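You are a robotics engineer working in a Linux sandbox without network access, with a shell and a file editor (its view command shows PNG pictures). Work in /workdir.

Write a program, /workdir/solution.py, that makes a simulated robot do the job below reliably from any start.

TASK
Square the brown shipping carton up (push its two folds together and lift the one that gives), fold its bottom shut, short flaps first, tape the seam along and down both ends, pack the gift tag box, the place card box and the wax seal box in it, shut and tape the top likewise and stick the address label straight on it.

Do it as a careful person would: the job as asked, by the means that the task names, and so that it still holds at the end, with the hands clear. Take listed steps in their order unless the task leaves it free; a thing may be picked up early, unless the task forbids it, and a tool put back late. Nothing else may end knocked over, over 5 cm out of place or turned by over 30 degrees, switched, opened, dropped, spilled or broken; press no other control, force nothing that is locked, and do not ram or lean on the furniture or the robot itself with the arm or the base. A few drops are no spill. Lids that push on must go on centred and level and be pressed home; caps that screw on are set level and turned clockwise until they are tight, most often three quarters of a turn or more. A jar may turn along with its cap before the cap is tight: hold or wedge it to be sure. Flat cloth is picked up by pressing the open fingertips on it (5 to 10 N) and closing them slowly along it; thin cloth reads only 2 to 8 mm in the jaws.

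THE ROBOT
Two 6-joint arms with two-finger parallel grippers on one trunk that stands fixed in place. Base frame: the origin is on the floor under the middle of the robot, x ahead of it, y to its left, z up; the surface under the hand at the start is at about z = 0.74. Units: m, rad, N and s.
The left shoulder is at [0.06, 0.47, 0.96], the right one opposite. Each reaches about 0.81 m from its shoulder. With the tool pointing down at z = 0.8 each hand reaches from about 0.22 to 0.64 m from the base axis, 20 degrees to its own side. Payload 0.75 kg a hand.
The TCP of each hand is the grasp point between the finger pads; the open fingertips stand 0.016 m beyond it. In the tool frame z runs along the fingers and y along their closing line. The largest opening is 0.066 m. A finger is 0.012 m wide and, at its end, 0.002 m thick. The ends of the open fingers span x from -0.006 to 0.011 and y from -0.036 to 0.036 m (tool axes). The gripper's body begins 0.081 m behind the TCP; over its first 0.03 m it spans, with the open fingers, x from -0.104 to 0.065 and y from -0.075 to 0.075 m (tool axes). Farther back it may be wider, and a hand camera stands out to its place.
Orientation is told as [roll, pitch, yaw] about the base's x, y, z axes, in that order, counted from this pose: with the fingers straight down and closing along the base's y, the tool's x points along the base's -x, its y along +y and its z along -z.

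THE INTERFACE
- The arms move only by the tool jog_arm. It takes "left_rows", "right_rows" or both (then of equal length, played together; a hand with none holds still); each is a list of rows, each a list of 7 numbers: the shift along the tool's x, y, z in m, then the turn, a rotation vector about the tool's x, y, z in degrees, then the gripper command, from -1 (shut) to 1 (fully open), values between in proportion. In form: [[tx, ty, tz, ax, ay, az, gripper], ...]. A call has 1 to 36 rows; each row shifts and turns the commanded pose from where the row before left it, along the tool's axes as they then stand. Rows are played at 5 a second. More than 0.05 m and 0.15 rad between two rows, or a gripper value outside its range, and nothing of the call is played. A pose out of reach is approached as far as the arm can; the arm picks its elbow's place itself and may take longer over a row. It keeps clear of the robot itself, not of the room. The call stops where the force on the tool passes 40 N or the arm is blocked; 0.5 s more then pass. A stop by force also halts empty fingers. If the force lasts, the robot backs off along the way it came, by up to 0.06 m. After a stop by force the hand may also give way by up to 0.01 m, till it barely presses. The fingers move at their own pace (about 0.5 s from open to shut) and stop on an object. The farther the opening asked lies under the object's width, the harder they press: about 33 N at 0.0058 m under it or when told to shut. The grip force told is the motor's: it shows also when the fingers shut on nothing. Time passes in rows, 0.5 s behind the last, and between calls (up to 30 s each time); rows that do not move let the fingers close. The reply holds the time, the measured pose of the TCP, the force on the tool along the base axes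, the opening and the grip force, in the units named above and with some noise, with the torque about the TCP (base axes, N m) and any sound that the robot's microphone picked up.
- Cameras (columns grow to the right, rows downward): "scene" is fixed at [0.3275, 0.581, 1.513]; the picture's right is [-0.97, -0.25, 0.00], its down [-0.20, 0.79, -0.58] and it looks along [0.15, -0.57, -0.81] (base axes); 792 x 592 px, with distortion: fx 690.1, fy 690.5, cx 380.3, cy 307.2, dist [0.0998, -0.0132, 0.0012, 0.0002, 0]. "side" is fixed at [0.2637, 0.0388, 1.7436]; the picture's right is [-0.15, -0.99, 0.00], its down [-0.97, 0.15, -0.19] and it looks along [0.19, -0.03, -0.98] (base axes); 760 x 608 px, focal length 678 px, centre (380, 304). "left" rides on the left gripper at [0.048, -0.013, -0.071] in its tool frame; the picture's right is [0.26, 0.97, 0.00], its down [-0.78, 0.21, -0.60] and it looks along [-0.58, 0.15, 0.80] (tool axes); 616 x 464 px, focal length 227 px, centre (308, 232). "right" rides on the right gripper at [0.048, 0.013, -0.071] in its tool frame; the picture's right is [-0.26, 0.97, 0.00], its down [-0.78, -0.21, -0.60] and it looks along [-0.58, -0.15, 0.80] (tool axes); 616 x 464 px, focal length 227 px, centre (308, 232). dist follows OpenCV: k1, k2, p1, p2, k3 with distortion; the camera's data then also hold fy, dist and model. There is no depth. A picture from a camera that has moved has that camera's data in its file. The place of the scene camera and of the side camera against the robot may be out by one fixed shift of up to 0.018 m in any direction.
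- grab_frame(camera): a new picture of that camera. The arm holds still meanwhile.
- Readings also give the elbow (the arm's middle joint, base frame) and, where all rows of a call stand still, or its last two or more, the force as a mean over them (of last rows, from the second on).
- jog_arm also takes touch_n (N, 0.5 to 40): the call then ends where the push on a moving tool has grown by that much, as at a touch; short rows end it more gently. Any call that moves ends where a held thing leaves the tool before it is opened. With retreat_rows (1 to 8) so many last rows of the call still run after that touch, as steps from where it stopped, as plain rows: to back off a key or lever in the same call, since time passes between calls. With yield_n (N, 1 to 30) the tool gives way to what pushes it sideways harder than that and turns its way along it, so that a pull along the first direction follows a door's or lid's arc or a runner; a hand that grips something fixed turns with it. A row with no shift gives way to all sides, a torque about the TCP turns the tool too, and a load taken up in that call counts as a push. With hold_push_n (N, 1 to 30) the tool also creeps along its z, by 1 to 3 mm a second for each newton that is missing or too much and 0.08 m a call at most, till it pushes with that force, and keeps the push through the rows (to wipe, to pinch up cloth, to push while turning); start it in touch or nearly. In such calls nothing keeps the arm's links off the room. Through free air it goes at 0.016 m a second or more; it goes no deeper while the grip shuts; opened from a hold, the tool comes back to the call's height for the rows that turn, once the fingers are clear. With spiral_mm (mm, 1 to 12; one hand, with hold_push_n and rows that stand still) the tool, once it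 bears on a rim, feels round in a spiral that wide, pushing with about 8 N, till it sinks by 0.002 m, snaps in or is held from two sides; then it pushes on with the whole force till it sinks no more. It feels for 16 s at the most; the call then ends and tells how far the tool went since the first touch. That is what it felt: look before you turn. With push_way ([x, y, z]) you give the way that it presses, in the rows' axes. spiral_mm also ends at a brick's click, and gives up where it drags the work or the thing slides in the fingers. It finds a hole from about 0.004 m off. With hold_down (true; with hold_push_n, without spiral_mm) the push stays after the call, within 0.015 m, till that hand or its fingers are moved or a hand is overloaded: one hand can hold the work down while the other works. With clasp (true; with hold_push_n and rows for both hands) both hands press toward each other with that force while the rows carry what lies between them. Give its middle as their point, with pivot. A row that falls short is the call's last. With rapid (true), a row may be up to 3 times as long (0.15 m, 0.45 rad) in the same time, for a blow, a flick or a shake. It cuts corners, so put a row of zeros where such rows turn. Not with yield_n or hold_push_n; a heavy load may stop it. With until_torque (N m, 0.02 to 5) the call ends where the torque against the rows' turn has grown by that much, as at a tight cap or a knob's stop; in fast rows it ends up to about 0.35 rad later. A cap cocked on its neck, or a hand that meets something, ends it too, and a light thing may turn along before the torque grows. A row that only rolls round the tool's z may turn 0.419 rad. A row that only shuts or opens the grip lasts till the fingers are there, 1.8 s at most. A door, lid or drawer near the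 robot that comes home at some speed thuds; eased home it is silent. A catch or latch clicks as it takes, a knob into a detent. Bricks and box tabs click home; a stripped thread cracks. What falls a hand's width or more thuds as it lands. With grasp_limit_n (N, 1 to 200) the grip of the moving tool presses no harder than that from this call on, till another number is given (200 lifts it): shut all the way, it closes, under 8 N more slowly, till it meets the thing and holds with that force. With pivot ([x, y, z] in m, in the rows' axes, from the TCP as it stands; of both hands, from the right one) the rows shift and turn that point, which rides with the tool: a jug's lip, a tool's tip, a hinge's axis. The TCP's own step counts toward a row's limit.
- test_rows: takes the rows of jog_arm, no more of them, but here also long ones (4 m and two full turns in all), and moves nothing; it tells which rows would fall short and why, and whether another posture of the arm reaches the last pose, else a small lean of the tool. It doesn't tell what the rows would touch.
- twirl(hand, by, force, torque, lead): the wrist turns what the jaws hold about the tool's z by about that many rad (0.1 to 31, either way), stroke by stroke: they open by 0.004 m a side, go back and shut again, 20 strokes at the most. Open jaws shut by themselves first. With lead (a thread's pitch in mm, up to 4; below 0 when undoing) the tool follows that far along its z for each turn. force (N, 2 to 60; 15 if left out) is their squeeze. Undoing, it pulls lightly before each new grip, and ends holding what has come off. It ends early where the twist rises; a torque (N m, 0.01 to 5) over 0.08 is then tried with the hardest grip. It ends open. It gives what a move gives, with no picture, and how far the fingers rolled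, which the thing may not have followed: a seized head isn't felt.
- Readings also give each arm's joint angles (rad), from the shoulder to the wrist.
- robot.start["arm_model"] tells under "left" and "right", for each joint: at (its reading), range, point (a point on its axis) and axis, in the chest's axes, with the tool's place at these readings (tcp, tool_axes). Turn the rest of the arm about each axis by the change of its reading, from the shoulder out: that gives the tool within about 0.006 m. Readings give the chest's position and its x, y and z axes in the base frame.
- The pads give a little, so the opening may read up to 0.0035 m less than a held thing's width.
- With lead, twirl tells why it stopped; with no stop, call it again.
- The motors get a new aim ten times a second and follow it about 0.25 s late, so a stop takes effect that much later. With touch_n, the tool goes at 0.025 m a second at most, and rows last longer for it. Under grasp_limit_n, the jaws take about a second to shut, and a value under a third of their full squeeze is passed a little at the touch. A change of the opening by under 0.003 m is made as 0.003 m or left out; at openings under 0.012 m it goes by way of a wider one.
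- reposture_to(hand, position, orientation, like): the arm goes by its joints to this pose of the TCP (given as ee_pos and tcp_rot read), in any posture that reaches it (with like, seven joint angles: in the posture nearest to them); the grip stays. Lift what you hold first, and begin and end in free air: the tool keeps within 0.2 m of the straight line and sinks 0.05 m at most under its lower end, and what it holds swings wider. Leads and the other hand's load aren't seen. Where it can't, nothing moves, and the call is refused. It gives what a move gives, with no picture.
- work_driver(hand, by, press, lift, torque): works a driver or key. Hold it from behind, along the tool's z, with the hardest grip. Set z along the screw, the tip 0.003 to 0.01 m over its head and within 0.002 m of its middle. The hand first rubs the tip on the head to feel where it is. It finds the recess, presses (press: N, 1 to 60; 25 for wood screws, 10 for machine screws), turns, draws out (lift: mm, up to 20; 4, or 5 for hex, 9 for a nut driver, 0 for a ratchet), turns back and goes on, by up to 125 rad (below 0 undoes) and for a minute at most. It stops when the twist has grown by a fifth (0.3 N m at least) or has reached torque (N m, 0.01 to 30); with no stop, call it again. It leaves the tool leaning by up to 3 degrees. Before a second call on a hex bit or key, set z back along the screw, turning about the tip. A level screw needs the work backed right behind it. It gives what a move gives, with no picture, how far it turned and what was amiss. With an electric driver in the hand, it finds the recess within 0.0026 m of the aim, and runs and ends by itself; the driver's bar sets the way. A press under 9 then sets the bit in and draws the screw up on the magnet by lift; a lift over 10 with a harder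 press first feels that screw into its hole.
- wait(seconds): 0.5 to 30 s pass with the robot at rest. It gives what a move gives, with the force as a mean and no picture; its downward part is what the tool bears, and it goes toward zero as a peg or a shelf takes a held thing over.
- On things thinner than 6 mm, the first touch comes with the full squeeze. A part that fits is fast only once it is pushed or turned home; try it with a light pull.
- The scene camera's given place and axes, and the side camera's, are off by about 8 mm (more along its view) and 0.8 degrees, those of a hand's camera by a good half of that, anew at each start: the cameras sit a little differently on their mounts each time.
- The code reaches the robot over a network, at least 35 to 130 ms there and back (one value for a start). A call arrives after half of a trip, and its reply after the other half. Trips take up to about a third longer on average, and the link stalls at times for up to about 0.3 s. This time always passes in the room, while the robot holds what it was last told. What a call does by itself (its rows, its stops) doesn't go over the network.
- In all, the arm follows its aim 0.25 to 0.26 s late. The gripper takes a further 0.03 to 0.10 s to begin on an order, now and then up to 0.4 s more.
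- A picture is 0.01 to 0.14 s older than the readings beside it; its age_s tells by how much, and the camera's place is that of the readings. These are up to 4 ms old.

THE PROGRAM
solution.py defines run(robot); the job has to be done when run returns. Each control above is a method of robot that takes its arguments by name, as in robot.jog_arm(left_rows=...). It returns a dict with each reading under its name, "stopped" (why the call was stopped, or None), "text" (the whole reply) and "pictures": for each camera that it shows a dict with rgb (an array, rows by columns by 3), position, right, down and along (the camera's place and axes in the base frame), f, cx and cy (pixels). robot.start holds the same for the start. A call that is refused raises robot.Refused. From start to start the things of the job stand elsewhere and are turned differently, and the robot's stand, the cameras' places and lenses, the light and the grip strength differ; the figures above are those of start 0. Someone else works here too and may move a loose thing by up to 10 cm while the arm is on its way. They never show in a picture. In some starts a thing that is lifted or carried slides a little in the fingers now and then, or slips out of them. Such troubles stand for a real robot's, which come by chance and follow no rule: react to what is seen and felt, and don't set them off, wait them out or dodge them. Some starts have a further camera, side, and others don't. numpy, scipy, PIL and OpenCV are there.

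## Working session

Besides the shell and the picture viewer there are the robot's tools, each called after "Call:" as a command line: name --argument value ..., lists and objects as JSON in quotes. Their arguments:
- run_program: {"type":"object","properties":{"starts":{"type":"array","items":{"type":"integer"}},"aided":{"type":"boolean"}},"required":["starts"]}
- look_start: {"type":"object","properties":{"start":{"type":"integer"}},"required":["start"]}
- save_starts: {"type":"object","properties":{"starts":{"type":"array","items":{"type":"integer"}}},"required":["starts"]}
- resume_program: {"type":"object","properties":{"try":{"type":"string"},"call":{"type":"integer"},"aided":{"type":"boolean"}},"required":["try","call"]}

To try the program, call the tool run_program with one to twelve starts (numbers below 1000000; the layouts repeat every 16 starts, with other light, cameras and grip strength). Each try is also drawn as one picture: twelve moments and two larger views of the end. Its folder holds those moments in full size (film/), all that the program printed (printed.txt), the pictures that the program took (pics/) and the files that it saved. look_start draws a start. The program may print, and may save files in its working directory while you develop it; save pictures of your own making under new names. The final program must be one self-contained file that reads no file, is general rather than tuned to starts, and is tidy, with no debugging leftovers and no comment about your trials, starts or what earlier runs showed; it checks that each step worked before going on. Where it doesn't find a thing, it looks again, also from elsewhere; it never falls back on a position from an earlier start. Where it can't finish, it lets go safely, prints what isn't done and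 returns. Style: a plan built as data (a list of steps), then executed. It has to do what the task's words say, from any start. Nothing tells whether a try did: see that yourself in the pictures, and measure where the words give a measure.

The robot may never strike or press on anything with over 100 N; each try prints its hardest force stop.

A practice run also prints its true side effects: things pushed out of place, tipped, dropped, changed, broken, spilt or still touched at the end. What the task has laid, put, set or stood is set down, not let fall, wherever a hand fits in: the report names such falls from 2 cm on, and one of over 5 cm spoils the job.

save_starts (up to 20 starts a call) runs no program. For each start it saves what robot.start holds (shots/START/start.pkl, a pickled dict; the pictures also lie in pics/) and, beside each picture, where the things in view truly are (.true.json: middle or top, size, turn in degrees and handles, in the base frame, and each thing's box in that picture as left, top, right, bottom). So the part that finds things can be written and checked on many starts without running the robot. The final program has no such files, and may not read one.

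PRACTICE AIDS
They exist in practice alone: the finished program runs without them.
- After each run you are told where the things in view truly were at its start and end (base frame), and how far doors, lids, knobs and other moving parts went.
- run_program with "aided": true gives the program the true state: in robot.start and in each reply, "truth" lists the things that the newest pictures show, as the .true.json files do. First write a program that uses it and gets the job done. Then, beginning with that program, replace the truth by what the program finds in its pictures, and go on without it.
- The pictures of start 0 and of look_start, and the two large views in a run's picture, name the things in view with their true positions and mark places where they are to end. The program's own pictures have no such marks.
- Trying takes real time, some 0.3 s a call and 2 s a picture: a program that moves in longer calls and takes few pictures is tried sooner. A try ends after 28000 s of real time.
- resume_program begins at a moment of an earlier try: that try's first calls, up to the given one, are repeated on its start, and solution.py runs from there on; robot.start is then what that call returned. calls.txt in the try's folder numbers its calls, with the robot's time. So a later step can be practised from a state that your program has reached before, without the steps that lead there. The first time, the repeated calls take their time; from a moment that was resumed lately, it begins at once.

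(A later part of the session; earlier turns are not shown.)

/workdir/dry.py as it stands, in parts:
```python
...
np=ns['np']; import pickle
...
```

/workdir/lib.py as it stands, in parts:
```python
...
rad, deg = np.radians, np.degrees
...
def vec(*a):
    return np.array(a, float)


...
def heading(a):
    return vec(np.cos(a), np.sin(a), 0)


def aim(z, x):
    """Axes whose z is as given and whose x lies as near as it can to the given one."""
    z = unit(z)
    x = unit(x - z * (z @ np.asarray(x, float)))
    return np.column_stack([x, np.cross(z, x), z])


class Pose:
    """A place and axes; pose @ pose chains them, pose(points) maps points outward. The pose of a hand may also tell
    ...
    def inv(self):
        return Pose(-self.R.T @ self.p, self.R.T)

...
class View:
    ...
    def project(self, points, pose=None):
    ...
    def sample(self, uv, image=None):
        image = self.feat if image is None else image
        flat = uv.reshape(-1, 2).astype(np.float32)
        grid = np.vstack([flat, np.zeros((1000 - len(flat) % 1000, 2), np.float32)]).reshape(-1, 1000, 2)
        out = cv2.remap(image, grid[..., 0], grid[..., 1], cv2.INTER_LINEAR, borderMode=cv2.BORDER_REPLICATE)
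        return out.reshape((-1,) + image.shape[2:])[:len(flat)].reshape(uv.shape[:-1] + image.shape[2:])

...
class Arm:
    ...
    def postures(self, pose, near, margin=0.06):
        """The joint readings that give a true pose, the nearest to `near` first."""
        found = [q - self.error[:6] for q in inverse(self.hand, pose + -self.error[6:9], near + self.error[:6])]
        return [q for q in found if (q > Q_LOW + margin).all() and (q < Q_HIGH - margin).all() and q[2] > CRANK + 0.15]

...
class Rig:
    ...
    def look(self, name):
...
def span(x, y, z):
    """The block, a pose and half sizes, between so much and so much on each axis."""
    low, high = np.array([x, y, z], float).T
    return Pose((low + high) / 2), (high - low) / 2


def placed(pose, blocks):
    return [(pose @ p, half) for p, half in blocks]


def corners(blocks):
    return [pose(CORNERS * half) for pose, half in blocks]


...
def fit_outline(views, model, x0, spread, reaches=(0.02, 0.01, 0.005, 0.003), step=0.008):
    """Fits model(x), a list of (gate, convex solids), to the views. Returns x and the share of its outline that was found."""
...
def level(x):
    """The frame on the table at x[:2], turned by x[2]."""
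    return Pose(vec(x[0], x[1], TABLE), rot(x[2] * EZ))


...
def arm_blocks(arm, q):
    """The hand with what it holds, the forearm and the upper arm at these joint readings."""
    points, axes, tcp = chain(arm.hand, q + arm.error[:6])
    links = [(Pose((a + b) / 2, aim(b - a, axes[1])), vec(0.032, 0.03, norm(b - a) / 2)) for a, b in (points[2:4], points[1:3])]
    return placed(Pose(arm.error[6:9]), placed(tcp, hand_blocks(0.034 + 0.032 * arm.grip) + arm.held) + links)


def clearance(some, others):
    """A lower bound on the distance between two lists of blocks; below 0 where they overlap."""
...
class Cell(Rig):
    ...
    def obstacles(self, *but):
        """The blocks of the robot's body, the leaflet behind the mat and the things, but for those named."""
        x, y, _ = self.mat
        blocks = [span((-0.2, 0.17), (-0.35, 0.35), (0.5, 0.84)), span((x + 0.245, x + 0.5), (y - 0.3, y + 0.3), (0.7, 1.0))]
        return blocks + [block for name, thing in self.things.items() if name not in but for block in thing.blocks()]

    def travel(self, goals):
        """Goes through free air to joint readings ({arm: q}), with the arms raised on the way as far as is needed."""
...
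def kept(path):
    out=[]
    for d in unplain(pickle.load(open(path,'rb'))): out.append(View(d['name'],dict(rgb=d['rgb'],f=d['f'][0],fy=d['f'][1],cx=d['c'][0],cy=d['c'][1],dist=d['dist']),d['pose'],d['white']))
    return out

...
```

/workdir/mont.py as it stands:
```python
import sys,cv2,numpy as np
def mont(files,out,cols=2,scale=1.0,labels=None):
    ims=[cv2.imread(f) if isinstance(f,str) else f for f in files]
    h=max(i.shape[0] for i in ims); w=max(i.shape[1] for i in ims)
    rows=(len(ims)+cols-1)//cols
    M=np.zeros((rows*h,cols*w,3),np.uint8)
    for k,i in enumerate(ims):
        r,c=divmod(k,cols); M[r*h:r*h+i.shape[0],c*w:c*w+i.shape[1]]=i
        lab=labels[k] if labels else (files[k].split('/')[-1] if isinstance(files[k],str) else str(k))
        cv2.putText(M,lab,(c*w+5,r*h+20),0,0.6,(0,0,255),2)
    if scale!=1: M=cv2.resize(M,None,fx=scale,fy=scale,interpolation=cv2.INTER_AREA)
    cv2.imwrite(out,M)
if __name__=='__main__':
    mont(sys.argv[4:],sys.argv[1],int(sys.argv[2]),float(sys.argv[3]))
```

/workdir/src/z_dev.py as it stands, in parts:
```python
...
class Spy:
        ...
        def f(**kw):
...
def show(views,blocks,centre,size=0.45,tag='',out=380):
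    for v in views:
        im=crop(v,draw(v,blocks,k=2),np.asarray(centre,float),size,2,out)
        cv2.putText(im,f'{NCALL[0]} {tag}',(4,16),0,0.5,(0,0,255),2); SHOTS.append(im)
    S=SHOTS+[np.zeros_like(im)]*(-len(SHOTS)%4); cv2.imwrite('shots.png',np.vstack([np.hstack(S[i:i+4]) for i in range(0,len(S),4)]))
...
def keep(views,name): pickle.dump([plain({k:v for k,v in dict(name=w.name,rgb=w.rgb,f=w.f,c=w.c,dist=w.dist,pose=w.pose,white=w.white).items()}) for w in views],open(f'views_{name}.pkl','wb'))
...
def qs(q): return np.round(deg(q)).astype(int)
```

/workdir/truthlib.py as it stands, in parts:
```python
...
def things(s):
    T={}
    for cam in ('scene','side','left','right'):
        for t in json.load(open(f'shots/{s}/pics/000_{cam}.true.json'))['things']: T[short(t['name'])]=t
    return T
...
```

```bash
cd /workdir && cat src/e_shapes.py src/k_fold.py src/z_dev.py; cat mk last dry.py truthlib.py
```

```text
# ---------------------------------------------------------------- the shapes of the hands and the tape gun

def hand_blocks(opening):
    fingers = [span(x, sorted((k * opening / 2, k * (opening / 2 + thick))), z) for k in (-1, 1) for x, thick, z in (
        ((-0.002, 0.009), 0.003, (0.008, 0.016)), ((-0.007, 0.014), 0.009, (-0.006, 0.008)),
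        ((-0.015, 0.021), 0.017, (-0.026, -0.006)), ((-0.027, 0.033), 0.028, (-0.07, -0.026)))]
    return fingers + [span((-0.03, 0.045), (-0.075, 0.075), (-0.1, -0.07)), span((0.035, 0.062), (-0.025, 0.025), (-0.09, -0.068)),
                      span((-0.105, -0.03), (-0.022, 0.022), (-0.14, -0.095)), span((-0.035, 0.035), (-0.04, 0.04), (-0.225, -0.1))]


def arm_blocks(arm, q):
    """The hand with what it holds, the forearm and the upper arm at these joint readings."""
    points, axes, tcp = chain(arm.hand, q + arm.error[:6])
    links = [(Pose((a + b) / 2, aim(b - a, axes[1])), vec(0.032, 0.03, norm(b - a) / 2)) for a, b in (points[2:4], points[1:3])]
    return placed(Pose(arm.error[6:9]), placed(tcp, hand_blocks(0.034 + 0.032 * arm.grip) + arm.held) + links)


def clearance(some, others):
    """A lower bound on the distance between two lists of blocks; below 0 where they overlap."""
    (pa, Ra, ha), (pb, Rb, hb) = ((np.array([p.p for p, _ in blocks]), np.array([p.R.T for p, _ in blocks]),
                                   np.array([half for _, half in blocks])) for blocks in (some, others))
    Ra, Rb = np.broadcast_arrays(Ra[:, None], Rb[None])
    crossed = np.cross(Ra[:, :, :, None], Rb[:, :, None]).reshape(*Ra.shape[:2], 9, 3)
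    length = norm(crossed, axis=-1, keepdims=True)
    axes = np.concatenate([Ra, Rb, np.where(length > 1e-3, crossed / (length + 1e-12), EZ)], 2)
    reach = ((np.abs(axes @ Ra.swapaxes(2, 3)) * ha[:, None, None]).sum(-1)
             + (np.abs(axes @ Rb.swapaxes(2, 3)) * hb[None, :, None]).sum(-1))
    return (np.abs((axes * (pb[None] - pa[:, None])[:, :, None]).sum(-1)) - reach).max(-1).min()


# The gun's frame lies in the middle of its roll, with x toward its nose, y away from its roller and z up as it lies.
ROLLER, ROLLER_RADIUS = vec(0.104, -0.06, 0), 0.0125
HANDLE = span((-0.186, -0.059), (-0.0375, -0.0178), (-0.0135, 0.0135))
GUN_BLOCKS = [(Pose(R=rot(rad(a) * EZ)), vec(0.052, 0.014, 0.029)) for a in range(0, 180, 30)] + [
    HANDLE, (Pose((0.025, -0.032, 0), rot(rad(-7.3) * EZ)), vec(0.08, 0.02, 0.029)), (Pose(ROLLER), vec(0.012, 0.012, 0.029))]
GUN_PARTS = [(red_edge, drum(0.038, 0.0255)), (red_edge, corners([HANDLE])[0]), (amber_edge, drum(0.0538, -0.0255, 0.0255))]
GUN_HOLD = tips_at(vec(-0.072, -0.0276, -0.0155), aim(vec(np.sin(rad(42)), 0, -np.cos(rad(42))), -EX))


def gun_model(pose):
    return [(gate, [pose(solid)]) for gate, solid in GUN_PARTS]
# ---------------------------------------------------------------- folding an end shut

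def on_flap(carton, k, angle, radius, shift, R, force=0.0, off=0.0, finger=0.0):
    """The pose that pushes on a standing carton's flap, folded so far, at that distance from its crease."""
    hinge, t = carton.hinge(k), rad(angle)
    normal = hinge.R @ vec(-np.cos(t), 0, np.sin(t))
    point = hinge(radius * vec(np.sin(t), 0, np.cos(t))) + (CARD / 2 + off) * normal + shift
    return pressing(point, normal, R, finger).pushing(-force * normal)


def flap_path(carton, k, last, radius, shift, axes, force, finger=0.0):
    """From clear above a flap onto it, and round with it to the last angle; axes(angle) gives the hand's axes."""
    first = min(deg(carton.flaps[k]), last - 20)

    def at(angle, force=0.0, off=0.0):
        return on_flap(carton, k, angle, radius, shift, axes(angle), force, off, finger)

    angles = np.linspace(first, last, int((last - first) / 12) + 2)
    return [at(first, off=0.03) + 0.04 * EZ, at(first, off=0.018)] + [at(a, force * min(1, (a - first) / 45)) for a in angles]


def short_way(carton, arm, last, across):
    inward = arm.side * carton.u
    return Way(arm, [flap_path(carton, 2 + arm.side, last, 0.05, across * carton.w, lambda a: aim(slant(inward, 50 - a / 8), -inward), 5)])


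def holding_way(carton, arm, shift=0.0):
    """One open finger presses the short flap on its side down; then the hand rights itself, a finger on each flap."""
    inward, k = arm.side * carton.u, 2 + arm.side

    def axes(lean):
        return aim(rot(rad(8) * carton.u) @ slant(inward, lean), -carton.w)

    finger, where = -0.0345 * np.sign(axes(0)[:, 1] @ inward), 0.046 * carton.w + shift * inward
    path = flap_path(carton, k, 97, 0.0725, where, lambda a: axes(28), 3.5, finger)
    return Way(arm, [path + [on_flap(carton, k, 97, 0.0725, where, axes(lean), force, 0, finger) for lean, force in ((17, 3.5), (6, 7))]])


def pinching_way(carton, arm, k, last=78):
    """The fingers take a long flap by its end and turn it about its crease."""
    inward, first = arm.side * carton.u, min(deg(carton.flaps[k]), 50)

    def at(angle, lean, roll):
        flap = carton.hinge(k) @ Pose(R=rot(rad(angle) * EY))
        z = inward * np.sin(rad(lean)) - flap.R[:, 2] * np.cos(rad(lean))
        return tips_at(flap(0.048 * EZ) - 0.076 * inward, aim(z, roll * flap.R[:, 2]))

    paths = []
    for lean, roll in ((65, -1), (65, 1), (75, -1), (75, 1)):
        start = at(first, lean, roll)
        back = start + -0.045 * start.R[:, 2]
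        paths.append([back + 0.03 * EZ, back, start] + [at(a, lean, roll).pushing(-(3 + a / 25) * EZ) for a in np.linspace(first, last, 9)[1:]])
    return Way(arm, paths)
# ---- dev harness
import os, sys, pickle, time
np.set_printoptions(precision=4, suppress=True, linewidth=200)
LOG=[]; TRUTH={}; NCALL=[0]
def short(n): return n.replace('brown shipping carton','C').replace(' ','_')
class Spy:
    def __init__(s,robot): s._r=robot; s.start=robot.start; s.Refused=robot.Refused; s.rig=None; s.note(robot.start)
    def note(s,rep):
        for t in rep.get('truth',[]): TRUTH[short(t['name'])]=dict(t,call=NCALL[0])
    def __getattr__(s,name):
        def f(**kw):
            rep=getattr(s._r,name)(**kw); NCALL[0]+=1; s.note(rep)
            if rep['stopped']: print(f'[{NCALL[0]}] STOP',rep['stopped'][:110])
            extra=[l for l in rep['text'].split('\n') if not l.startswith(('stops so far','t:','left_','right_','chest','left joints','right joints','stopped','taken'))]
            if extra: print(f'[{NCALL[0]}]   >>',extra)
            LOG.append(dict(n=NCALL[0],name=name,state=state(s.rig) if s.rig else None,kw={k:v for k,v in kw.items() if not k.endswith('_rows')},hands=[k[:-5] for k in kw if k.endswith('_rows')],
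                rep={k:v for k,v in rep.items() if k!='pictures'},
                cams={k:{a:b for a,b in c.items() if a!='rgb'} for k,c in rep.get('pictures',{}).items()},
                arms={h:dict(aim=a.aim.copy(),trend=a.trend.copy(),bias=a.bias.copy(),cmd=(a.command.p,a.command.R),err=a.error.copy(),load=a.load,push=a.push.copy()) for h,a in s.rig.arms.items()} if s.rig else None))
            for k,c in rep.get('pictures',{}).items():
                os.makedirs('im',exist_ok=True); cv2.imwrite(f'im/{NCALL[0]:03d}_{k}.png',np.asarray(c['rgb'])[...,::-1])
            return rep
        return f
def plain(o):
    if isinstance(o,Arm): return {'@':'ArmRef','hand':o.hand}
    if type(o).__name__ in globals() and hasattr(o,'__dict__'): return {'@':type(o).__name__,**{k:plain(v) for k,v in o.__dict__.items()}}
    if isinstance(o,dict): return {k:plain(v) for k,v in o.items()}
    if isinstance(o,(list,tuple)): return type(o)(plain(v) for v in o)
    return o
def unplain(o,rig=None):
    if isinstance(o,dict):
        if o.get('@')=='ArmRef': return rig.arms[o['hand']]
        if '@' in o:
            x=object.__new__(globals()[o['@']]); x.__dict__.update({k:unplain(v,rig) for k,v in o.items() if k!='@'}); return x
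        return {k:unplain(v,rig) for k,v in o.items()}
    if isinstance(o,(list,tuple)): return type(o)(unplain(v,rig) for v in o)
    return o
def state(rig):
    return pickle.loads(pickle.dumps(dict(n=NCALL[0],truth=TRUTH,arms={h:plain(a.__dict__) for h,a in rig.arms.items()},rig=plain({k:v for k,v in rig.__dict__.items() if k not in('robot','reply','arms','left','right')}))))
def checkpoint(rig,name):
    pickle.dump(state(rig),open(f'ck_{name}.pkl','wb')); print(f'== checkpoint {name} call {NCALL[0]} t={rig.reply.get("t")}')
def restore(robot,path):
    if isinstance(path,tuple):
        import glob
        d=glob.glob(f'/workdir/runs/{path[0]:03d}_*')[0]; e=[e for e in pickle.load(open(d+'/log.pkl','rb')) if e['n']==path[1]][0]
        st=e.get('state')
        if st is None:
            st=pickle.load(open(sorted(glob.glob(d+'/ck_*.pkl'))[0],'rb')); st['n']=e['n']
            for h,a in e['arms'].items(): st['arms'][h].update(aim=a['aim'],trend=a['trend'],bias=a['bias'],command=plain(Pose(*a['cmd'])),push=a['push'],load=a['load'])
    else: st=pickle.load(open(path,'rb'))
    rig=object.__new__(Cell); rig.things={}; rig.robot=robot; rig.arms={}; rig.reply=robot.start if robot else {}
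    for h,d in st['arms'].items():
        a=object.__new__(Arm); a.point=TIP; a.held=[]; a.adrift=False; a.__dict__.update(unplain(d)); rig.arms[h]=a
    rig.left,rig.right=rig.arms['left'],rig.arms['right']; rig.__dict__.update(unplain(st['rig'],rig)); NCALL[0]=st['n']; TRUTH.update(st['truth'])
    if robot and 'left_ee_pos' in robot.start and robot.start.get('t'):
        for a in rig.arms.values(): a.read(robot.start)
    return rig
def say(rig,tag,*arms):
    for a in arms or rig.arms.values():
        p,g=a.pose,a.goal
        print(f"[{NCALL[0]} t={rig.reply['t']}] {tag} {a.hand[0]} tip{np.round(p(TIP),3)} e{np.round((p(TIP)-g(TIP))*1e3,1)} r{np.round(deg(rotvec(p.R@g.R.T)),1)} F{a.force} gap{a.opening}")
def tcarton(tag=''):
    c=TRUTH.get('C_inside'); n=max(v['call'] for v in TRUTH.values())
    print('   ',tag,c['top'],c['yaw'],' '.join(f"{k[2:].replace('_flap','').replace('_bottom','B').replace('_top','T').replace('_wall','W')}={v['now']:.0f}" for k,v in sorted(TRUTH.items()) if 'now' in v and v['call']>=n-1))
def draw(view,blocks,col=(255,0,0),k=1,im=None):
    if im is None: im=cv2.resize(view.rgb[...,::-1],None,fx=k,fy=k,interpolation=cv2.INTER_CUBIC)
    for pose,half in blocks:
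        P=pose(CORNERS*half)
        if view.depth(P).min()<0.005: continue
        uv=np.int32(((view.project(P)+0.5)*k-0.5)*16)
        for i in range(8):
            for j in range(i):
                if np.sum(CORNERS[i]!=CORNERS[j])==1: cv2.line(im,tuple(uv[i]),tuple(uv[j]),col,1,cv2.LINE_AA,4)
    return im
def crop(view,im,centre,size,k=1,out=480):
    uv=(view.project(centre)+0.5)*k; r=size/2*view.f[0]/view.depth(centre)*k
    M=np.array([[out/2/r,0,out/2-uv[0]*out/2/r],[0,out/2/r,out/2-uv[1]*out/2/r]])
    return cv2.warpAffine(im,M,(out,out),flags=cv2.INTER_CUBIC)
def snap(rig,*names):
    return [rig.look(n) for n in names or rig.fixed]
def run(robot):
    sys.stdout=open('out.txt','w',buffering=1)
    spy=Spy(robot)
    rig=restore(spy,RESUME) if RESUME else Cell(spy)
    spy.rig=rig
    try: main(rig)
    except Exception as e:
        import traceback; traceback.print_exc(file=sys.stdout)
    finally: pickle.dump(LOG,open('log.pkl','wb'))
RESUME=None
def ortho(view,origin,a,b,ra,rb,k=3000,grid=0.01):
    A=np.arange(ra[0],ra[1],1/k); B=np.arange(rb[1],rb[0],-1/k)
    P=origin+A[None,:,None]*a+B[:,None,None]*b
    uv=view.project(P).astype(np.float32); im=cv2.remap(np.ascontiguousarray(view.rgb[...,::-1]),uv[...,0],uv[...,1],cv2.INTER_CUBIC)
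    if grid:
        ov=im.copy()
        for t in np.arange(np.ceil(ra[0]/grid),ra[1]/grid):
            x=int((t*grid-ra[0])*k); cv2.line(ov,(x,0),(x,im.shape[0]),(255,0,0) if t%5 else (0,0,255),1)
            if t%2==0: cv2.putText(im,f'{t*grid*1000:.0f}',(x-12,12),0,0.4,(0,0,255)); cv2.putText(ov,f'{t*grid*1000:.0f}',(x-12,12),0,0.4,(0,0,255))
        for t in np.arange(np.ceil(rb[0]/grid),rb[1]/grid):
            y=int((rb[1]-t*grid)*k); cv2.line(ov,(0,y),(im.shape[1],y),(255,0,0) if t%5 else (0,0,255),1)
            if t%2==0: cv2.putText(im,f'{t*grid*1000:.0f}',(0,y+4),0,0.4,(0,0,255)); cv2.putText(ov,f'{t*grid*1000:.0f}',(0,y+4),0,0.4,(0,0,255))
        im=cv2.addWeighted(im,0.7,ov,0.3,0)
    return im

SHOTS=[]
def shot(rig,name,centre,size=0.2,tag='',out=380,flip=False):
    v=rig.look(name); im=crop(v,np.ascontiguousarray(v.rgb[...,::-1]),np.asarray(centre,float),size,1,out)
    if flip: im=np.ascontiguousarray(im[::-1,::-1])
    cv2.putText(im,f'{NCALL[0]} {tag}',(4,16),0,0.5,(0,0,255),2); SHOTS.append(im)
    S=SHOTS+[np.zeros_like(im)]*(-len(SHOTS)%4); cv2.imwrite('shots.png',np.vstack([np.hstack(S[i:i+4]) for i in range(0,len(S),4)])); return v
def lying(x): return level(x)+CARD*EZ
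def tilt(d,t): return d*np.sin(rad(t))-EZ*np.cos(rad(t))
def show(views,blocks,centre,size=0.45,tag='',out=380):
    for v in views:
        im=crop(v,draw(v,blocks,k=2),np.asarray(centre,float),size,2,out)
        cv2.putText(im,f'{NCALL[0]} {tag}',(4,16),0,0.5,(0,0,255),2); SHOTS.append(im)
    S=SHOTS+[np.zeros_like(im)]*(-len(SHOTS)%4); cv2.imwrite('shots.png',np.vstack([np.hstack(S[i:i+4]) for i in range(0,len(S),4)]))
def cs(c): return f'{c.stance} {np.round(c.x[:2],4)} {np.round(deg(c.x[2:]),1)}'
def keep(views,name): pickle.dump([plain({k:v for k,v in dict(name=w.name,rgb=w.rgb,f=w.f,c=w.c,dist=w.dist,pose=w.pose,white=w.white).items()}) for w in views],open(f'views_{name}.pkl','wb'))
def kept(path):
    out=[]
    for d in unplain(pickle.load(open(path,'rb'))): out.append(View(d['name'],dict(rgb=d['rgb'],f=d['f'][0],fy=d['f'][1],cx=d['c'][0],cy=d['c'][1],dist=d['dist']),d['pose'],d['white']))
    return out

def gun_err(cell,tag,c=None,off=vec(0.0055,-0.003,0)):
    g=TRUTH['red_tape_gun']; L=cell.left; P=L.pose@GUN_HOLD.inv(); c=c or cell.carton
    h=vec(*g['handles'][0])-g['centre']; a=lambda v: deg(np.arctan2(v[2],-v@c.u)); d=a(h)-a(P.R@vec(-0.0934,-0.0173,0))
    roller=vec(*g['centre'])+off+P.R@rot(-rad(d)*EZ)@vec(0.1375,-0.0505,0); loc=lambda p: np.round(c.level.R.T@(p-c.top)*1e3).astype(int)
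    print(f'[{NCALL[0]}] {tag} lean',round(a(-P.R[:,0])),'+',round(d,1),'roller',loc(P(ROLLER)),loc(roller),'skew',round(g['yaw']-deg(c.x[2])),'F',np.round(c.level.R.T@L.force),'gap',L.opening,'C',TRUTH['C']['centre'][:2],TRUTH['C']['yaw'])
def qs(q): return np.round(deg(q)).astype(int)
#!/bin/bash
cd /workdir; cat src/[a-y]_*.py src/z_dev.py > lib.py; cat lib.py "$@" > solution.py; python3 -m py_compile solution.py
#!/bin/bash
cd /workdir; for d in $(ls -d runs/* | tail -${1:-1}); do echo "## $d"; cut -c1-${W:-200} $d/out.txt; cp $d/shots.png v/s.png 2>/dev/null; done
# kinematic dry run of solution.py (RESUME runs only): arms reach their aim exactly
import sys,os,io; os.environ["DRY"]="1"
os.makedirs('/tmp/dry',exist_ok=True)
ns={}; exec(compile(open('/workdir/solution.py').read(),'solution.py','exec'),ns); os.chdir('/tmp/dry')
np=ns['np']; import pickle
START=pickle.load(open('/workdir/shots/15/start.pkl','rb'))
class Fake:
    start=START; Refused=Exception; t=0
    def rep(s,pics={}):
        r=dict(stopped=None,text='',t=round(s.t,1),pictures=pics)
        for h,a in rig.arms.items():
            p=ns['forward'](h,a.aim); r[h+'_ee_pos']=p.p; r[h+'_tcp_rot']=ns['Rotation'].from_matrix(p.R@ns['DOWN']).as_euler('xyz')
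            r[h+'_joint angles']=np.insert(a.aim,2,0); r[h+'_finger_gap']=0.02; r[h+'_wrist_force']=[0,0,0]; r[h+'_wrist_torque']=[0,0,0]; r[h+'_grip_force']=0
        return r
    def jog_arm(s,**k): s.t+=0.6+0.2*len(k.get('left_rows') or k.get('right_rows')); return s.rep()
    def wait(s,seconds): s.t+=seconds; return s.rep()
    def reposture_to(s,**k): return s.rep()
    def grab_frame(s,camera): return s.rep({camera:START['pictures'][camera]})
rig=ns['restore'](Fake(),ns['RESUME']); rig.reply=rig.robot.rep()
out=sys.stdout
if '-v' not in sys.argv: sys.stdout=io.StringIO()
try: ns['main'](rig); print('dry ok, t=',rig.robot.t,file=out)
except Exception:
    import traceback; print(''.join(traceback.format_exc().splitlines(True)[3:])[-900:],file=out)
from lib import *
import json
def things(s):
    T={}
    for cam in ('scene','side','left','right'):
        for t in json.load(open(f'shots/{s}/pics/000_{cam}.true.json'))['things']: T[short(t['name'])]=t
    return T
if __name__=='__main__':
  print({k:(v.get('centre'),v.get('size'),v.get('yaw')) for k,v in things(15).items() if k[0]!='C'})
  ims=[]
  for s in range(16):
    T=things(s); im=np.full((260,390,3),255,np.uint8)
    def px(p): return np.int32(np.c_[195-p[:,1]*300,260-(p[:,0]-0.1)*300]*16)
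    def rect(c,size,yaw,col):
        P=np.array([[1,1],[1,-1],[-1,-1],[-1,1]])*np.array(size[:2])/2@rot(rad(yaw)*EZ)[:2,:2].T+c[:2]; cv2.polylines(im,[px(P)],True,col,1,cv2.LINE_AA,4)
    for x in (0.3,0.4,0.5,0.6): cv2.polylines(im,[px(np.array([[x,-.6],[x,.6]]))],False,(225,225,225),1,8,4)
    for y in (-.4,-.2,0,.2,.4): cv2.polylines(im,[px(np.array([[.1,y],[.9,y]]))],False,(225,225,225),1,8,4)
    for k,t in T.items():
        if k.startswith('C') or 'size' not in t: continue
        rect(np.array(t['centre']),t['size'],t['yaw'],(0,0,255) if 'gun' in k else (0,0,0))
    c=T['C_inside']; u=heading(rad(c['yaw'])); rect(np.array(c['top'])+0.0395*np.cross(EZ,u)+0.075*u,(0.36,0.243),c['yaw'],(0,120,200))
    cv2.putText(im,str(s),(5,20),0,0.6,(0,0,0),2); cv2.rectangle(im,(0,0),(389,259),(0,0,0)); ims.append(im)
  cv2.imwrite('v/a.png',np.vstack([np.hstack(ims[i:i+4]) for i in range(0,16,4)]))
```

```bash
cd /workdir && python3 - <<'E'
from truthlib import *
for s in (15,0,1,8):
    T=things(s)
    print(s,{k:v for k,v in T.items() if 'label' in k})
E
cat > e.py <<'E'
RESUME='/workdir/runs/063_start15/ck_taped.pkl'
def main(cell):
    L,R=cell.left,cell.right
    P=vec(0.388,0.263,0.815); V=[]
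    for eye,roll in (((0.27,0.29,0.93),0),((0.33,0.38,0.90),0),((0.38,0.27,0.97),0)):
        poses = [Pose(vec(*eye), aim(P - vec(*eye), heading(a))) @ L.eye().inv() for a in np.arange(0, 2 * np.pi, 0.2)]
        found=[(clearance(arm_blocks(L,q),cell.obstacles()+[span((0.35,0.5),(0.19,0.33),(0.7,0.82))]),q) for p in poses for q in L.postures(p,L.aim,0.15)]
        c,q=max(found,key=lambda f:min(f[0],0.04)-0.001*np.abs(f[1]-L.aim).sum()); print(c,qs(q))
        cell.travel({L:q}); v=cell.look('left'); V.append(v); show([v],[],P+vec(0.02,0,-0.02),0.2,'',500)
    V+=[cell.look('scene'),cell.look('side')]; keep(V,'feeder'); show(V[-2:],[],P,0.25,'',500)
E
./mk e.py && python3 dry.py -v
```

```text
15 {'address_label': {'name': 'address label', 'centre': [0.383, 0.266, 0.815], 'size': [0.05, 0.076, 0.0], 'yaw': -103.0, 'tilt': 0, 'foot_top_z': [0.815, 0.816]}, 'label_feeder': {'name': 'label feeder', 'centre': [0.427, 0.256, 0.777], 'size': [0.12, 0.118, 0.075], 'yaw': -103.0, 'tilt': 0, 'foot_top_z': [0.74, 0.815], 'box': [529, 75, 616, 169]}}
0 {'address_label': {'name': 'address label', 'centre': [0.373, 0.365, 0.815], 'size': [0.05, 0.076, 0.0], 'yaw': -90.0, 'tilt': 0, 'foot_top_z': [0.815, 0.816]}, 'label_feeder': {'name': 'label feeder', 'centre': [0.418, 0.366, 0.777], 'size': [0.12, 0.118, 0.075], 'yaw': -90.0, 'tilt': 0, 'foot_top_z': [0.74, 0.815]}}
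1 {'address_label': {'name': 'address label', 'centre': [0.449, 0.466, 0.815], 'size': [0.05, 0.076, 0.0], 'yaw': -76.0, 'tilt': 0, 'foot_top_z': [0.815, 0.816]}, 'label_feeder': {'name': 'label feeder', 'centre': [0.492, 0.478, 0.777], 'size': [0.12, 0.118, 0.075], 'yaw': -76.0, 'tilt': 0, 'foot_top_z': [0.74, 0.815]}}
8 {'address_label': {'name': 'address label', 'centre': [0.301, 0.236, 0.815], 'size': [0.05, 0.076, 0.0], 'yaw': -111.0, 'tilt': 0, 'foot_top_z': [0.815, 0.816]}, 'label_feeder': {'name': 'label feeder', 'centre': [0.343, 0.22, 0.777], 'size': [0.12, 0.118, 0.075], 'yaw': -111.0, 'tilt': 0, 'foot_top_z': [0.74, 0.815]}}
0.03337997507339435 [ 42   4 125 -16  46  16]
0.01657731367846023 [ 20   4 133  28  31 -81]
0.04015779076810702 [ 47   4 134 -65  31 -87]
dry ok, t= 8.8
```

Call:
resume_program --try "063_start15" --call 422 --aided true

```text
start 15: the program ran to its end; ended at 647 s after 8 calls; force stops 0; side effects: none; picture: runs/064_start15/film.png
truly, at the start (base frame, m): brown shipping carton middle [0.482, 0.034, 0.742], turned -87.0 degrees; gift tag box middle [0.605, -0.354, 0.764], turned -165.0 degrees; brown shipping carton inside top [0.443, 0.032, 0.818], turned -87.0 degrees; place card box middle [0.462, -0.381, 0.763], turned -165.0 degrees; wax seal box middle [0.513, -0.29, 0.766], turned -165.0 degrees; address label middle [0.383, 0.266, 0.815], turned -103.0 degrees; brown shipping carton left bottom flap middle [0.401, 0.06, 0.748], turned to 0.0 degrees (shut 90.0, open 0.0); brown shipping carton front bottom flap middle [0.399, 0.029, 0.742], turned to 0.0 degrees (shut 90.0, open 0.0); brown shipping carton left wall middle [0.481, 0.064, 0.748], turned to 2.0 degrees (shut 90.0, open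 0.0); label feeder middle [0.427, 0.256, 0.777], turned -103.0 degrees; brown shipping carton back bottom flap middle [0.406, -0.12, 0.751], turned to 0.0 degrees (shut 90.0, open 0.0); brown shipping carton left top flap middle [0.561, 0.068, 0.748], turned to 0.0 degrees (shut 90.0, open 0.0); brown shipping carton front top flap middle [0.566, 0.038, 0.742], turned to 0.0 degrees (shut 90.0, open 0.0); brown shipping carton back wall middle [0.49, -0.116, 0.751], turned to 178.0 degrees (shut 90.0, open 0.0); brown shipping carton back top flap middle [0.574, -0.112, 0.751], turned to 0.0 degrees (shut 90.0, open 0.0); red tape gun middle [0.58, 0.33, 0.769], turned -90.0 degrees
truly, at the end (base frame, m): brown shipping carton middle [0.479, 0.029, 0.787], turned -78.0 degrees; address label middle [0.383, 0.266, 0.815], turned -103.0 degrees; label feeder middle [0.427, 0.256, 0.777], turned -103.0 degrees; brown shipping carton left wall middle [0.382, 0.115, 0.787], turned to 87.5 degrees (shut 90.0, open 0.0); brown shipping carton left top flap middle [0.392, 0.078, 0.829], turned to 90.0 degrees (shut 90.0, open 0.0); red tape gun middle [0.581, 0.326, 0.769], turned -93.0 degrees; brown shipping carton front top flap middle [0.441, 0.021, 0.833], turned to 90.3 degrees (shut 90.0, open 0.0); brown shipping carton back top flap middle [0.367, -0.001, 0.833], turned to 90.3 degrees (shut 90.0, open 0.0); brown shipping carton back wall middle [0.329, -0.008, 0.787], turned to 92.5 degrees (shut 90.0, open 0.0); brown shipping carton right top flap middle [0.416, -0.058, 0.829], turned to 90.0 degrees (shut 90.0, open 0.0); brown shipping carton right wall middle [0.425, -0.095, 0.787], turned to 87.5 degrees (shut 90.0, open 0.0); order board middle [0.525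, -0.344, 0.744], turned -165.0 degrees
truly, parts that move: brown shipping carton left bottom flap turns from 90 (shut) to 0 (open) degrees: 0 at the start, 0 to 0 on the way, 0 at the end; brown shipping carton front bottom flap turns from 90 (shut) to 0 (open) degrees: 0 at the start, 0 to 0 on the way, 0 at the end; brown shipping carton left wall turns from 90 (shut) to 0 (open) degrees: 2 at the start, 2 to 87.5 on the way, 87.5 at the end; brown shipping carton back bottom flap turns from 90 (shut) to 0 (open) degrees: 0 at the start, 0 to 0 on the way, 0 at the end; brown shipping carton left top flap turns from 90 (shut) to 0 (open) degrees: 0 at the start, 0 to 90 on the way, 90 at the end; brown shipping carton front top flap turns from 90 (shut) to 0 (open) degrees: 0 at the start, 0 to 90.3 on the way, 90.3 at the end; brown shipping carton back wall turns from 90 (shut) to 0 (open) degrees: 178 at the start, 92.5 to 178 on the way, 92.5 at the end; brown shipping carton back top flap turns from 90 (shut) to 0 (open) degrees: 0 at the start, 0 to 90.3 on the way, 90.3 at the end
```

```bash
cd /workdir && ./last; python3 mont.py v/a.png 3 1 runs/064_start15/im/*left.png; ls runs/064_start15/im
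```

```text
## runs/064_start15
0.03337997507339435 [ 42   4 125 -16  46  16]
0.01657731367846023 [ 20   4 133  28  31 -81]
0.04015779076810702 [ 47   4 134 -65  31 -87]
424_left.png
426_left.png
428_left.png
429_scene.png
430_side.png
```

View /workdir/v/s.png

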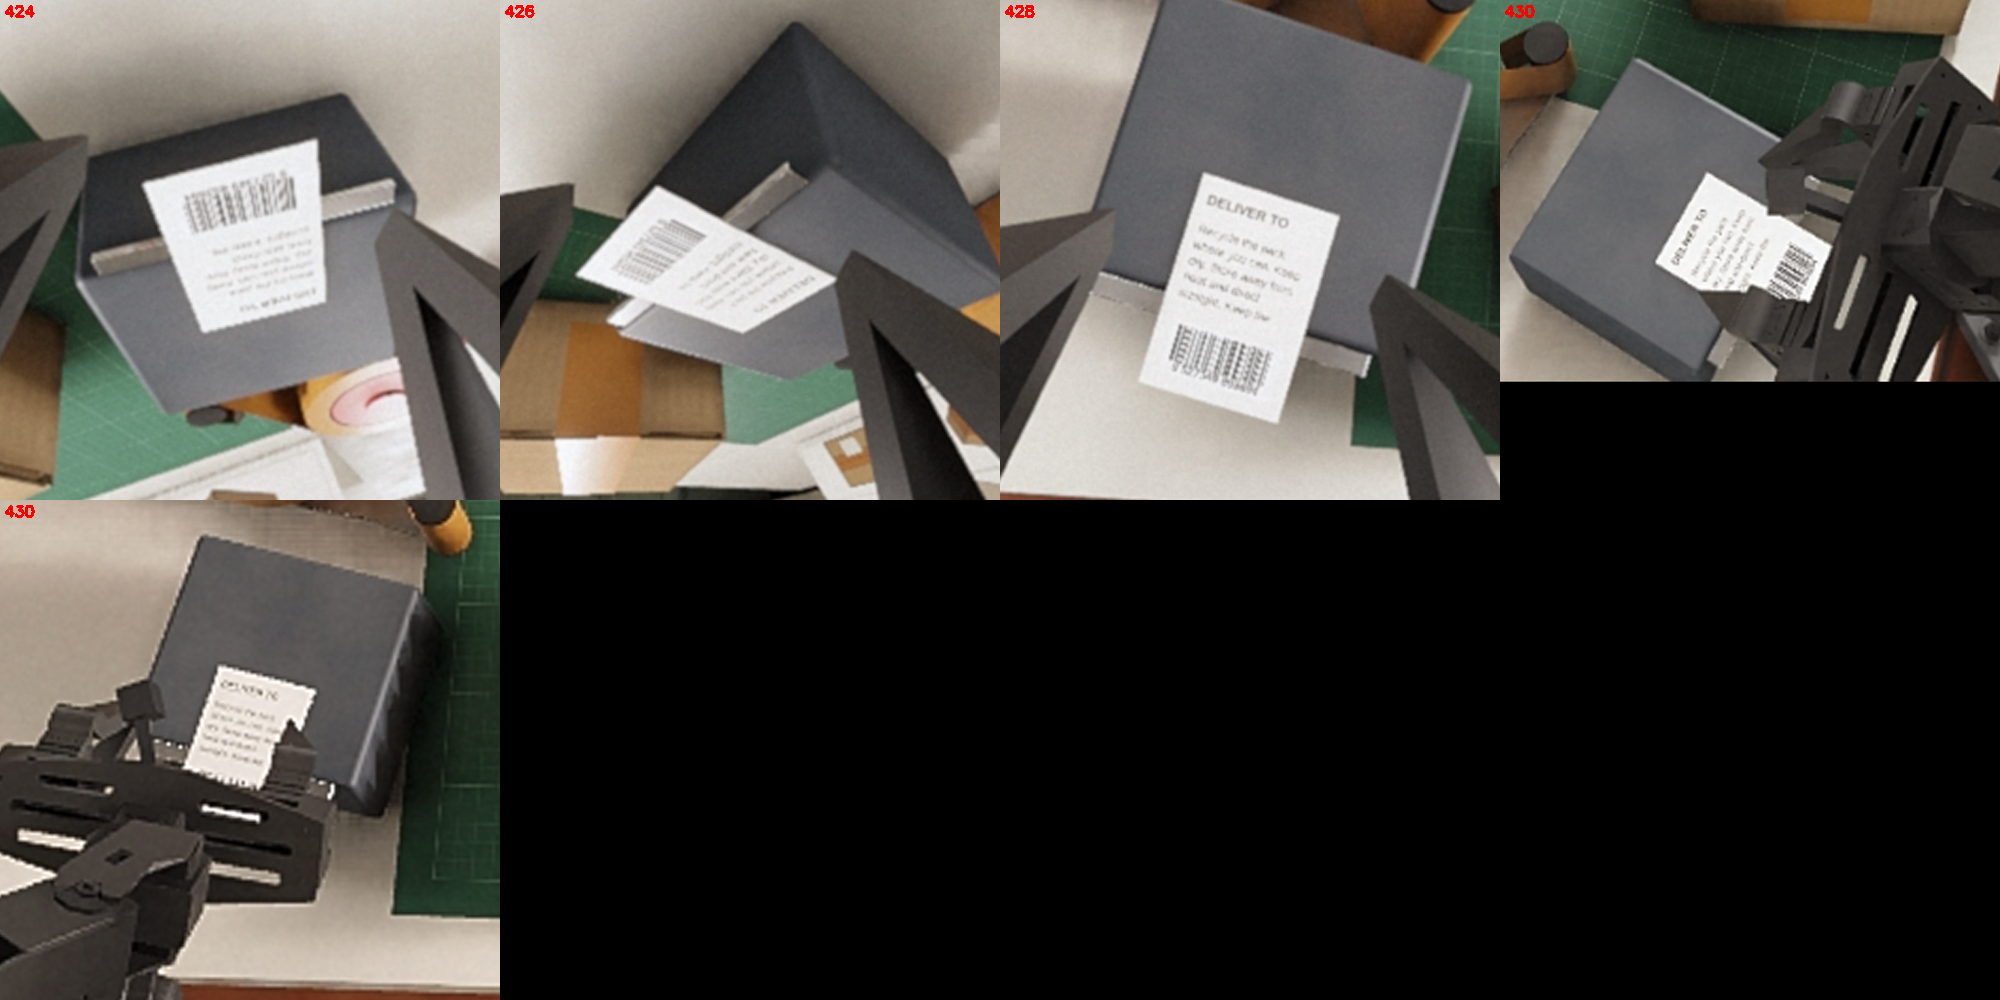

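View /workdir/runs/063_start15/film.png

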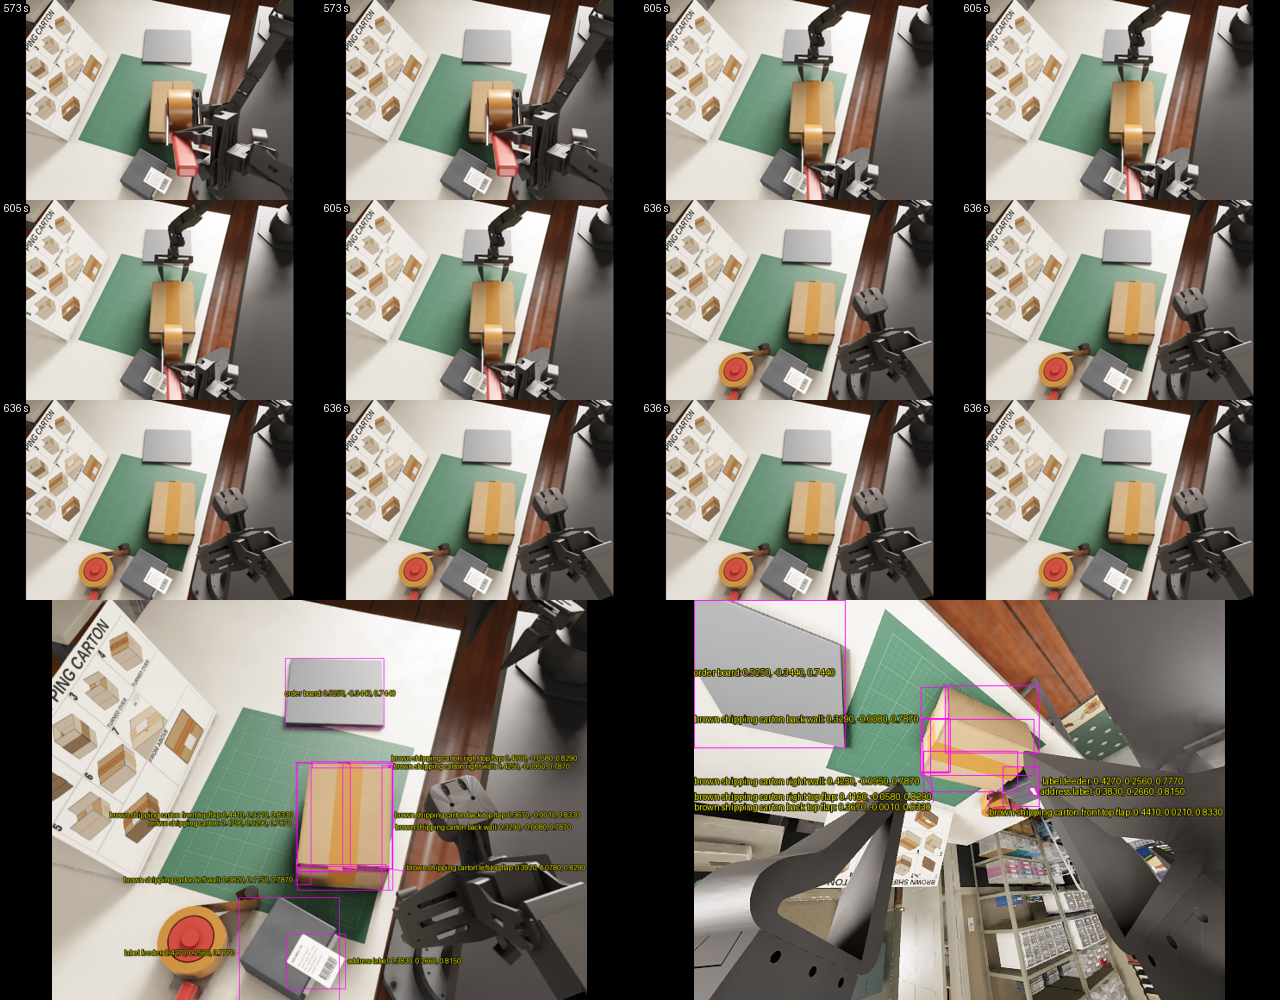

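```bash
cd /workdir && python3 - <<'E'
from lib import *
import pickle
ims=[]
for s in (15,6,8,12):
    st=pickle.load(open(f'shots/{s}/start.pkl','rb'))
    im=st['pictures']['scene']['rgb'][...,::-1]
    ims.append(cv2.resize(np.ascontiguousarray(im[:420,:300]),None,fx=1.6,fy=1.6,interpolation=cv2.INTER_CUBIC))
cv2.imwrite('v/a.png',np.hstack(ims))
E
```

```text
(no output)
```

View /workdir/v/a.png

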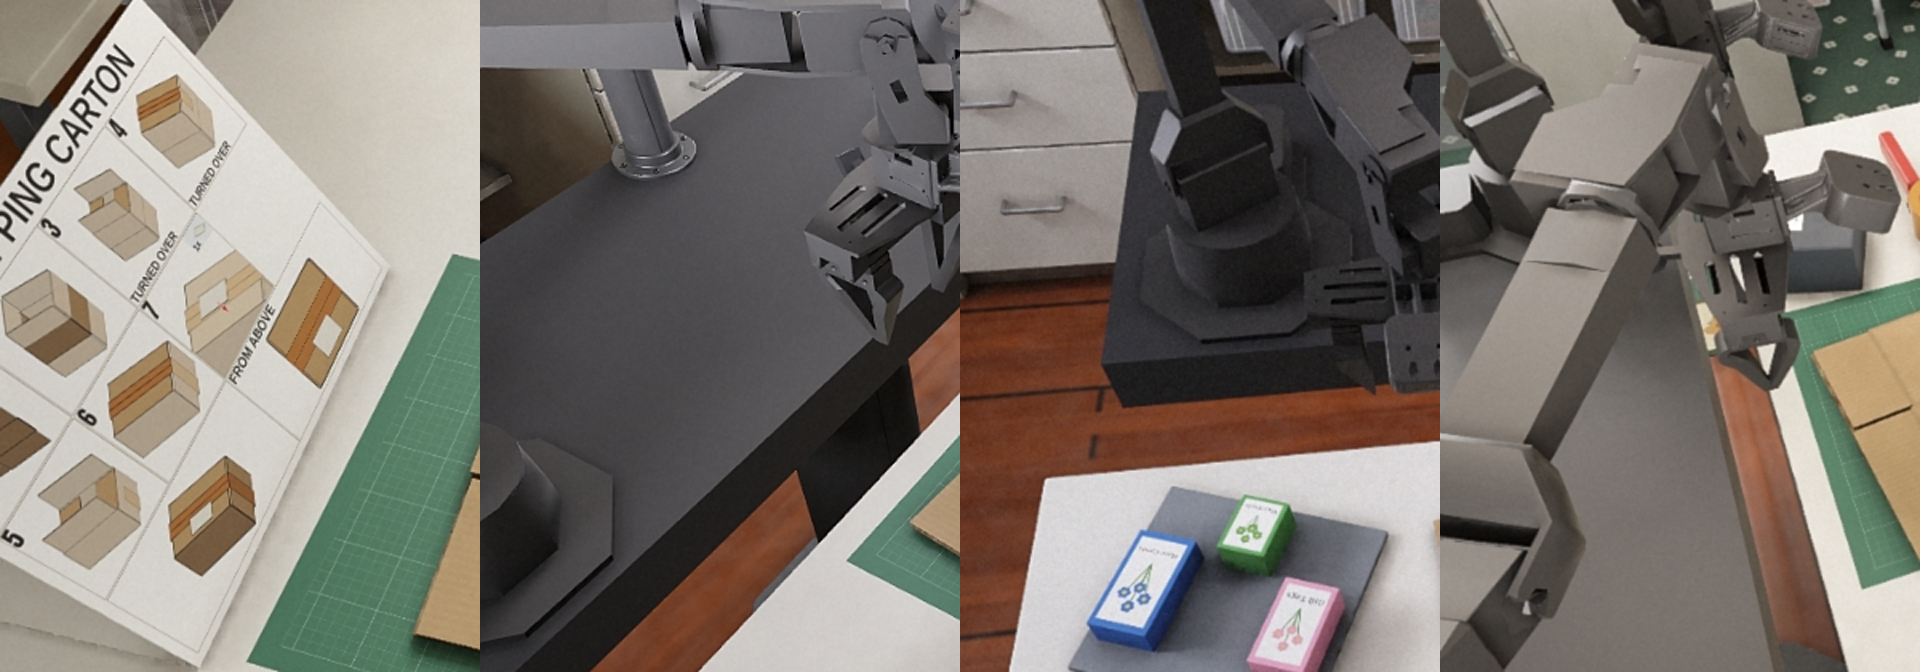

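```bash
cd /workdir && cat > t.py <<'E'
from lib import *
V=kept('runs/064_start15/views_feeder.pkl')
def is_dark(f): return (f[...,0]<-0.45)&(np.abs(f[...,1])<0.13)&(f[...,2]<0.08)&(f[...,2]>-0.3)
def dark_edge(i,o): return is_dark(i)&((o[...,0]-i[...,0]>0.5)|(np.abs(o[...,1])>0.2))
def white_edge(i,o): return (i[...,0]>-0.3)&(i[...,0]-o[...,0]>0.4)&(np.abs(i[...,1])<0.12)
def model(x):
    F=level(x)
    return [(dark_edge,corners(placed(F,[span((-x[3],x[3]),(x[4],x[5]),(0,x[6]))]))),(white_edge,corners(placed(F,[span((-0.025,0.025),(-0.083,-0.007),(x[7]-0.0001,x[7]))])))]
x0=vec(0.4325,0.253,rad(-103),0.06,-0.051,0.059,0.075,0.0755)
x,s=fit_outline(V[:3],model,x0,[0.01,0.01,0.1,0.005,0.005,0.005,0.005,0.003],(0.006,0.004,0.002),0.004); print(x,deg(x[2]),s)
F=level(x); B=placed(F,[span((-x[3],x[3]),(x[4],x[5]),(0,x[6])),span((-0.025,0.025),(-0.083,-0.007),(x[7]-0.0001,x[7]))])
for v in V:
    print(v.name,[np.round(v.sample(v.project(F(np.array([p]))),v.stack)[0,:3],2) for p in ((0.03,0.02,0.075),(0,-0.051,0.03),(0.06,0,0.04),(-0.06,0,0.04),(0.02,-0.012,0.075))])
show(V[:4],B,F((0,-0.02,0.06)),0.2,'',400); os.replace('shots.png','v/s.png')
E
python3 t.py
```

```text
[ 0.4312  0.2565 -1.7918  0.0593 -0.0491  0.0578  0.074   0.0761] -102.66467558588727 0.5743348982785602
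left [array([-0.66,  0.  , -0.03], dtype=float32), array([-0.85, -0.02,  0.01], dtype=float32), array([-0.74,  0.01, -0.03], dtype=float32), array([-0.65, -0.01, -0.03], dtype=float32), array([-0.05,  0.01, -0.01], dtype=float32)]
left [array([-0.69, -0.02, -0.02], dtype=float32), array([-1.56, -0.02, -0.03], dtype=float32), array([-0.14,  0.  ,  0.  ], dtype=float32), array([-1.25,  0.01, -0.05], dtype=float32), array([-0.08, -0.  , -0.01], dtype=float32)]
left [array([-0.83,  0.  , -0.02], dtype=float32), array([-0.07, -0.  , -0.01], dtype=float32), array([-0.75, -0.01, -0.03], dtype=float32), array([-0.87, -0.  , -0.04], dtype=float32), array([-0.06, -0.  , -0.01], dtype=float32)]
scene [array([-0.66,  0.01, -0.04], dtype=float32), array([ 0.11,  0.01, -0.02], dtype=float32), array([-0.67,  0.01, -0.05], dtype=float32), array([-1.08,  0.02, -0.05], dtype=float32), array([ 0.09,  0.01, -0.03], dtype=float32)]
side [array([-0.79,  0.02, -0.06], dtype=float32), array([ 0.02,  0.01, -0.03], dtype=float32), array([-1.79, -0.02, -0.02], dtype=float32), array([-0.76,  0.02, -0.05], dtype=float32), array([ 0.07,  0.01, -0.03], dtype=float32)]
```

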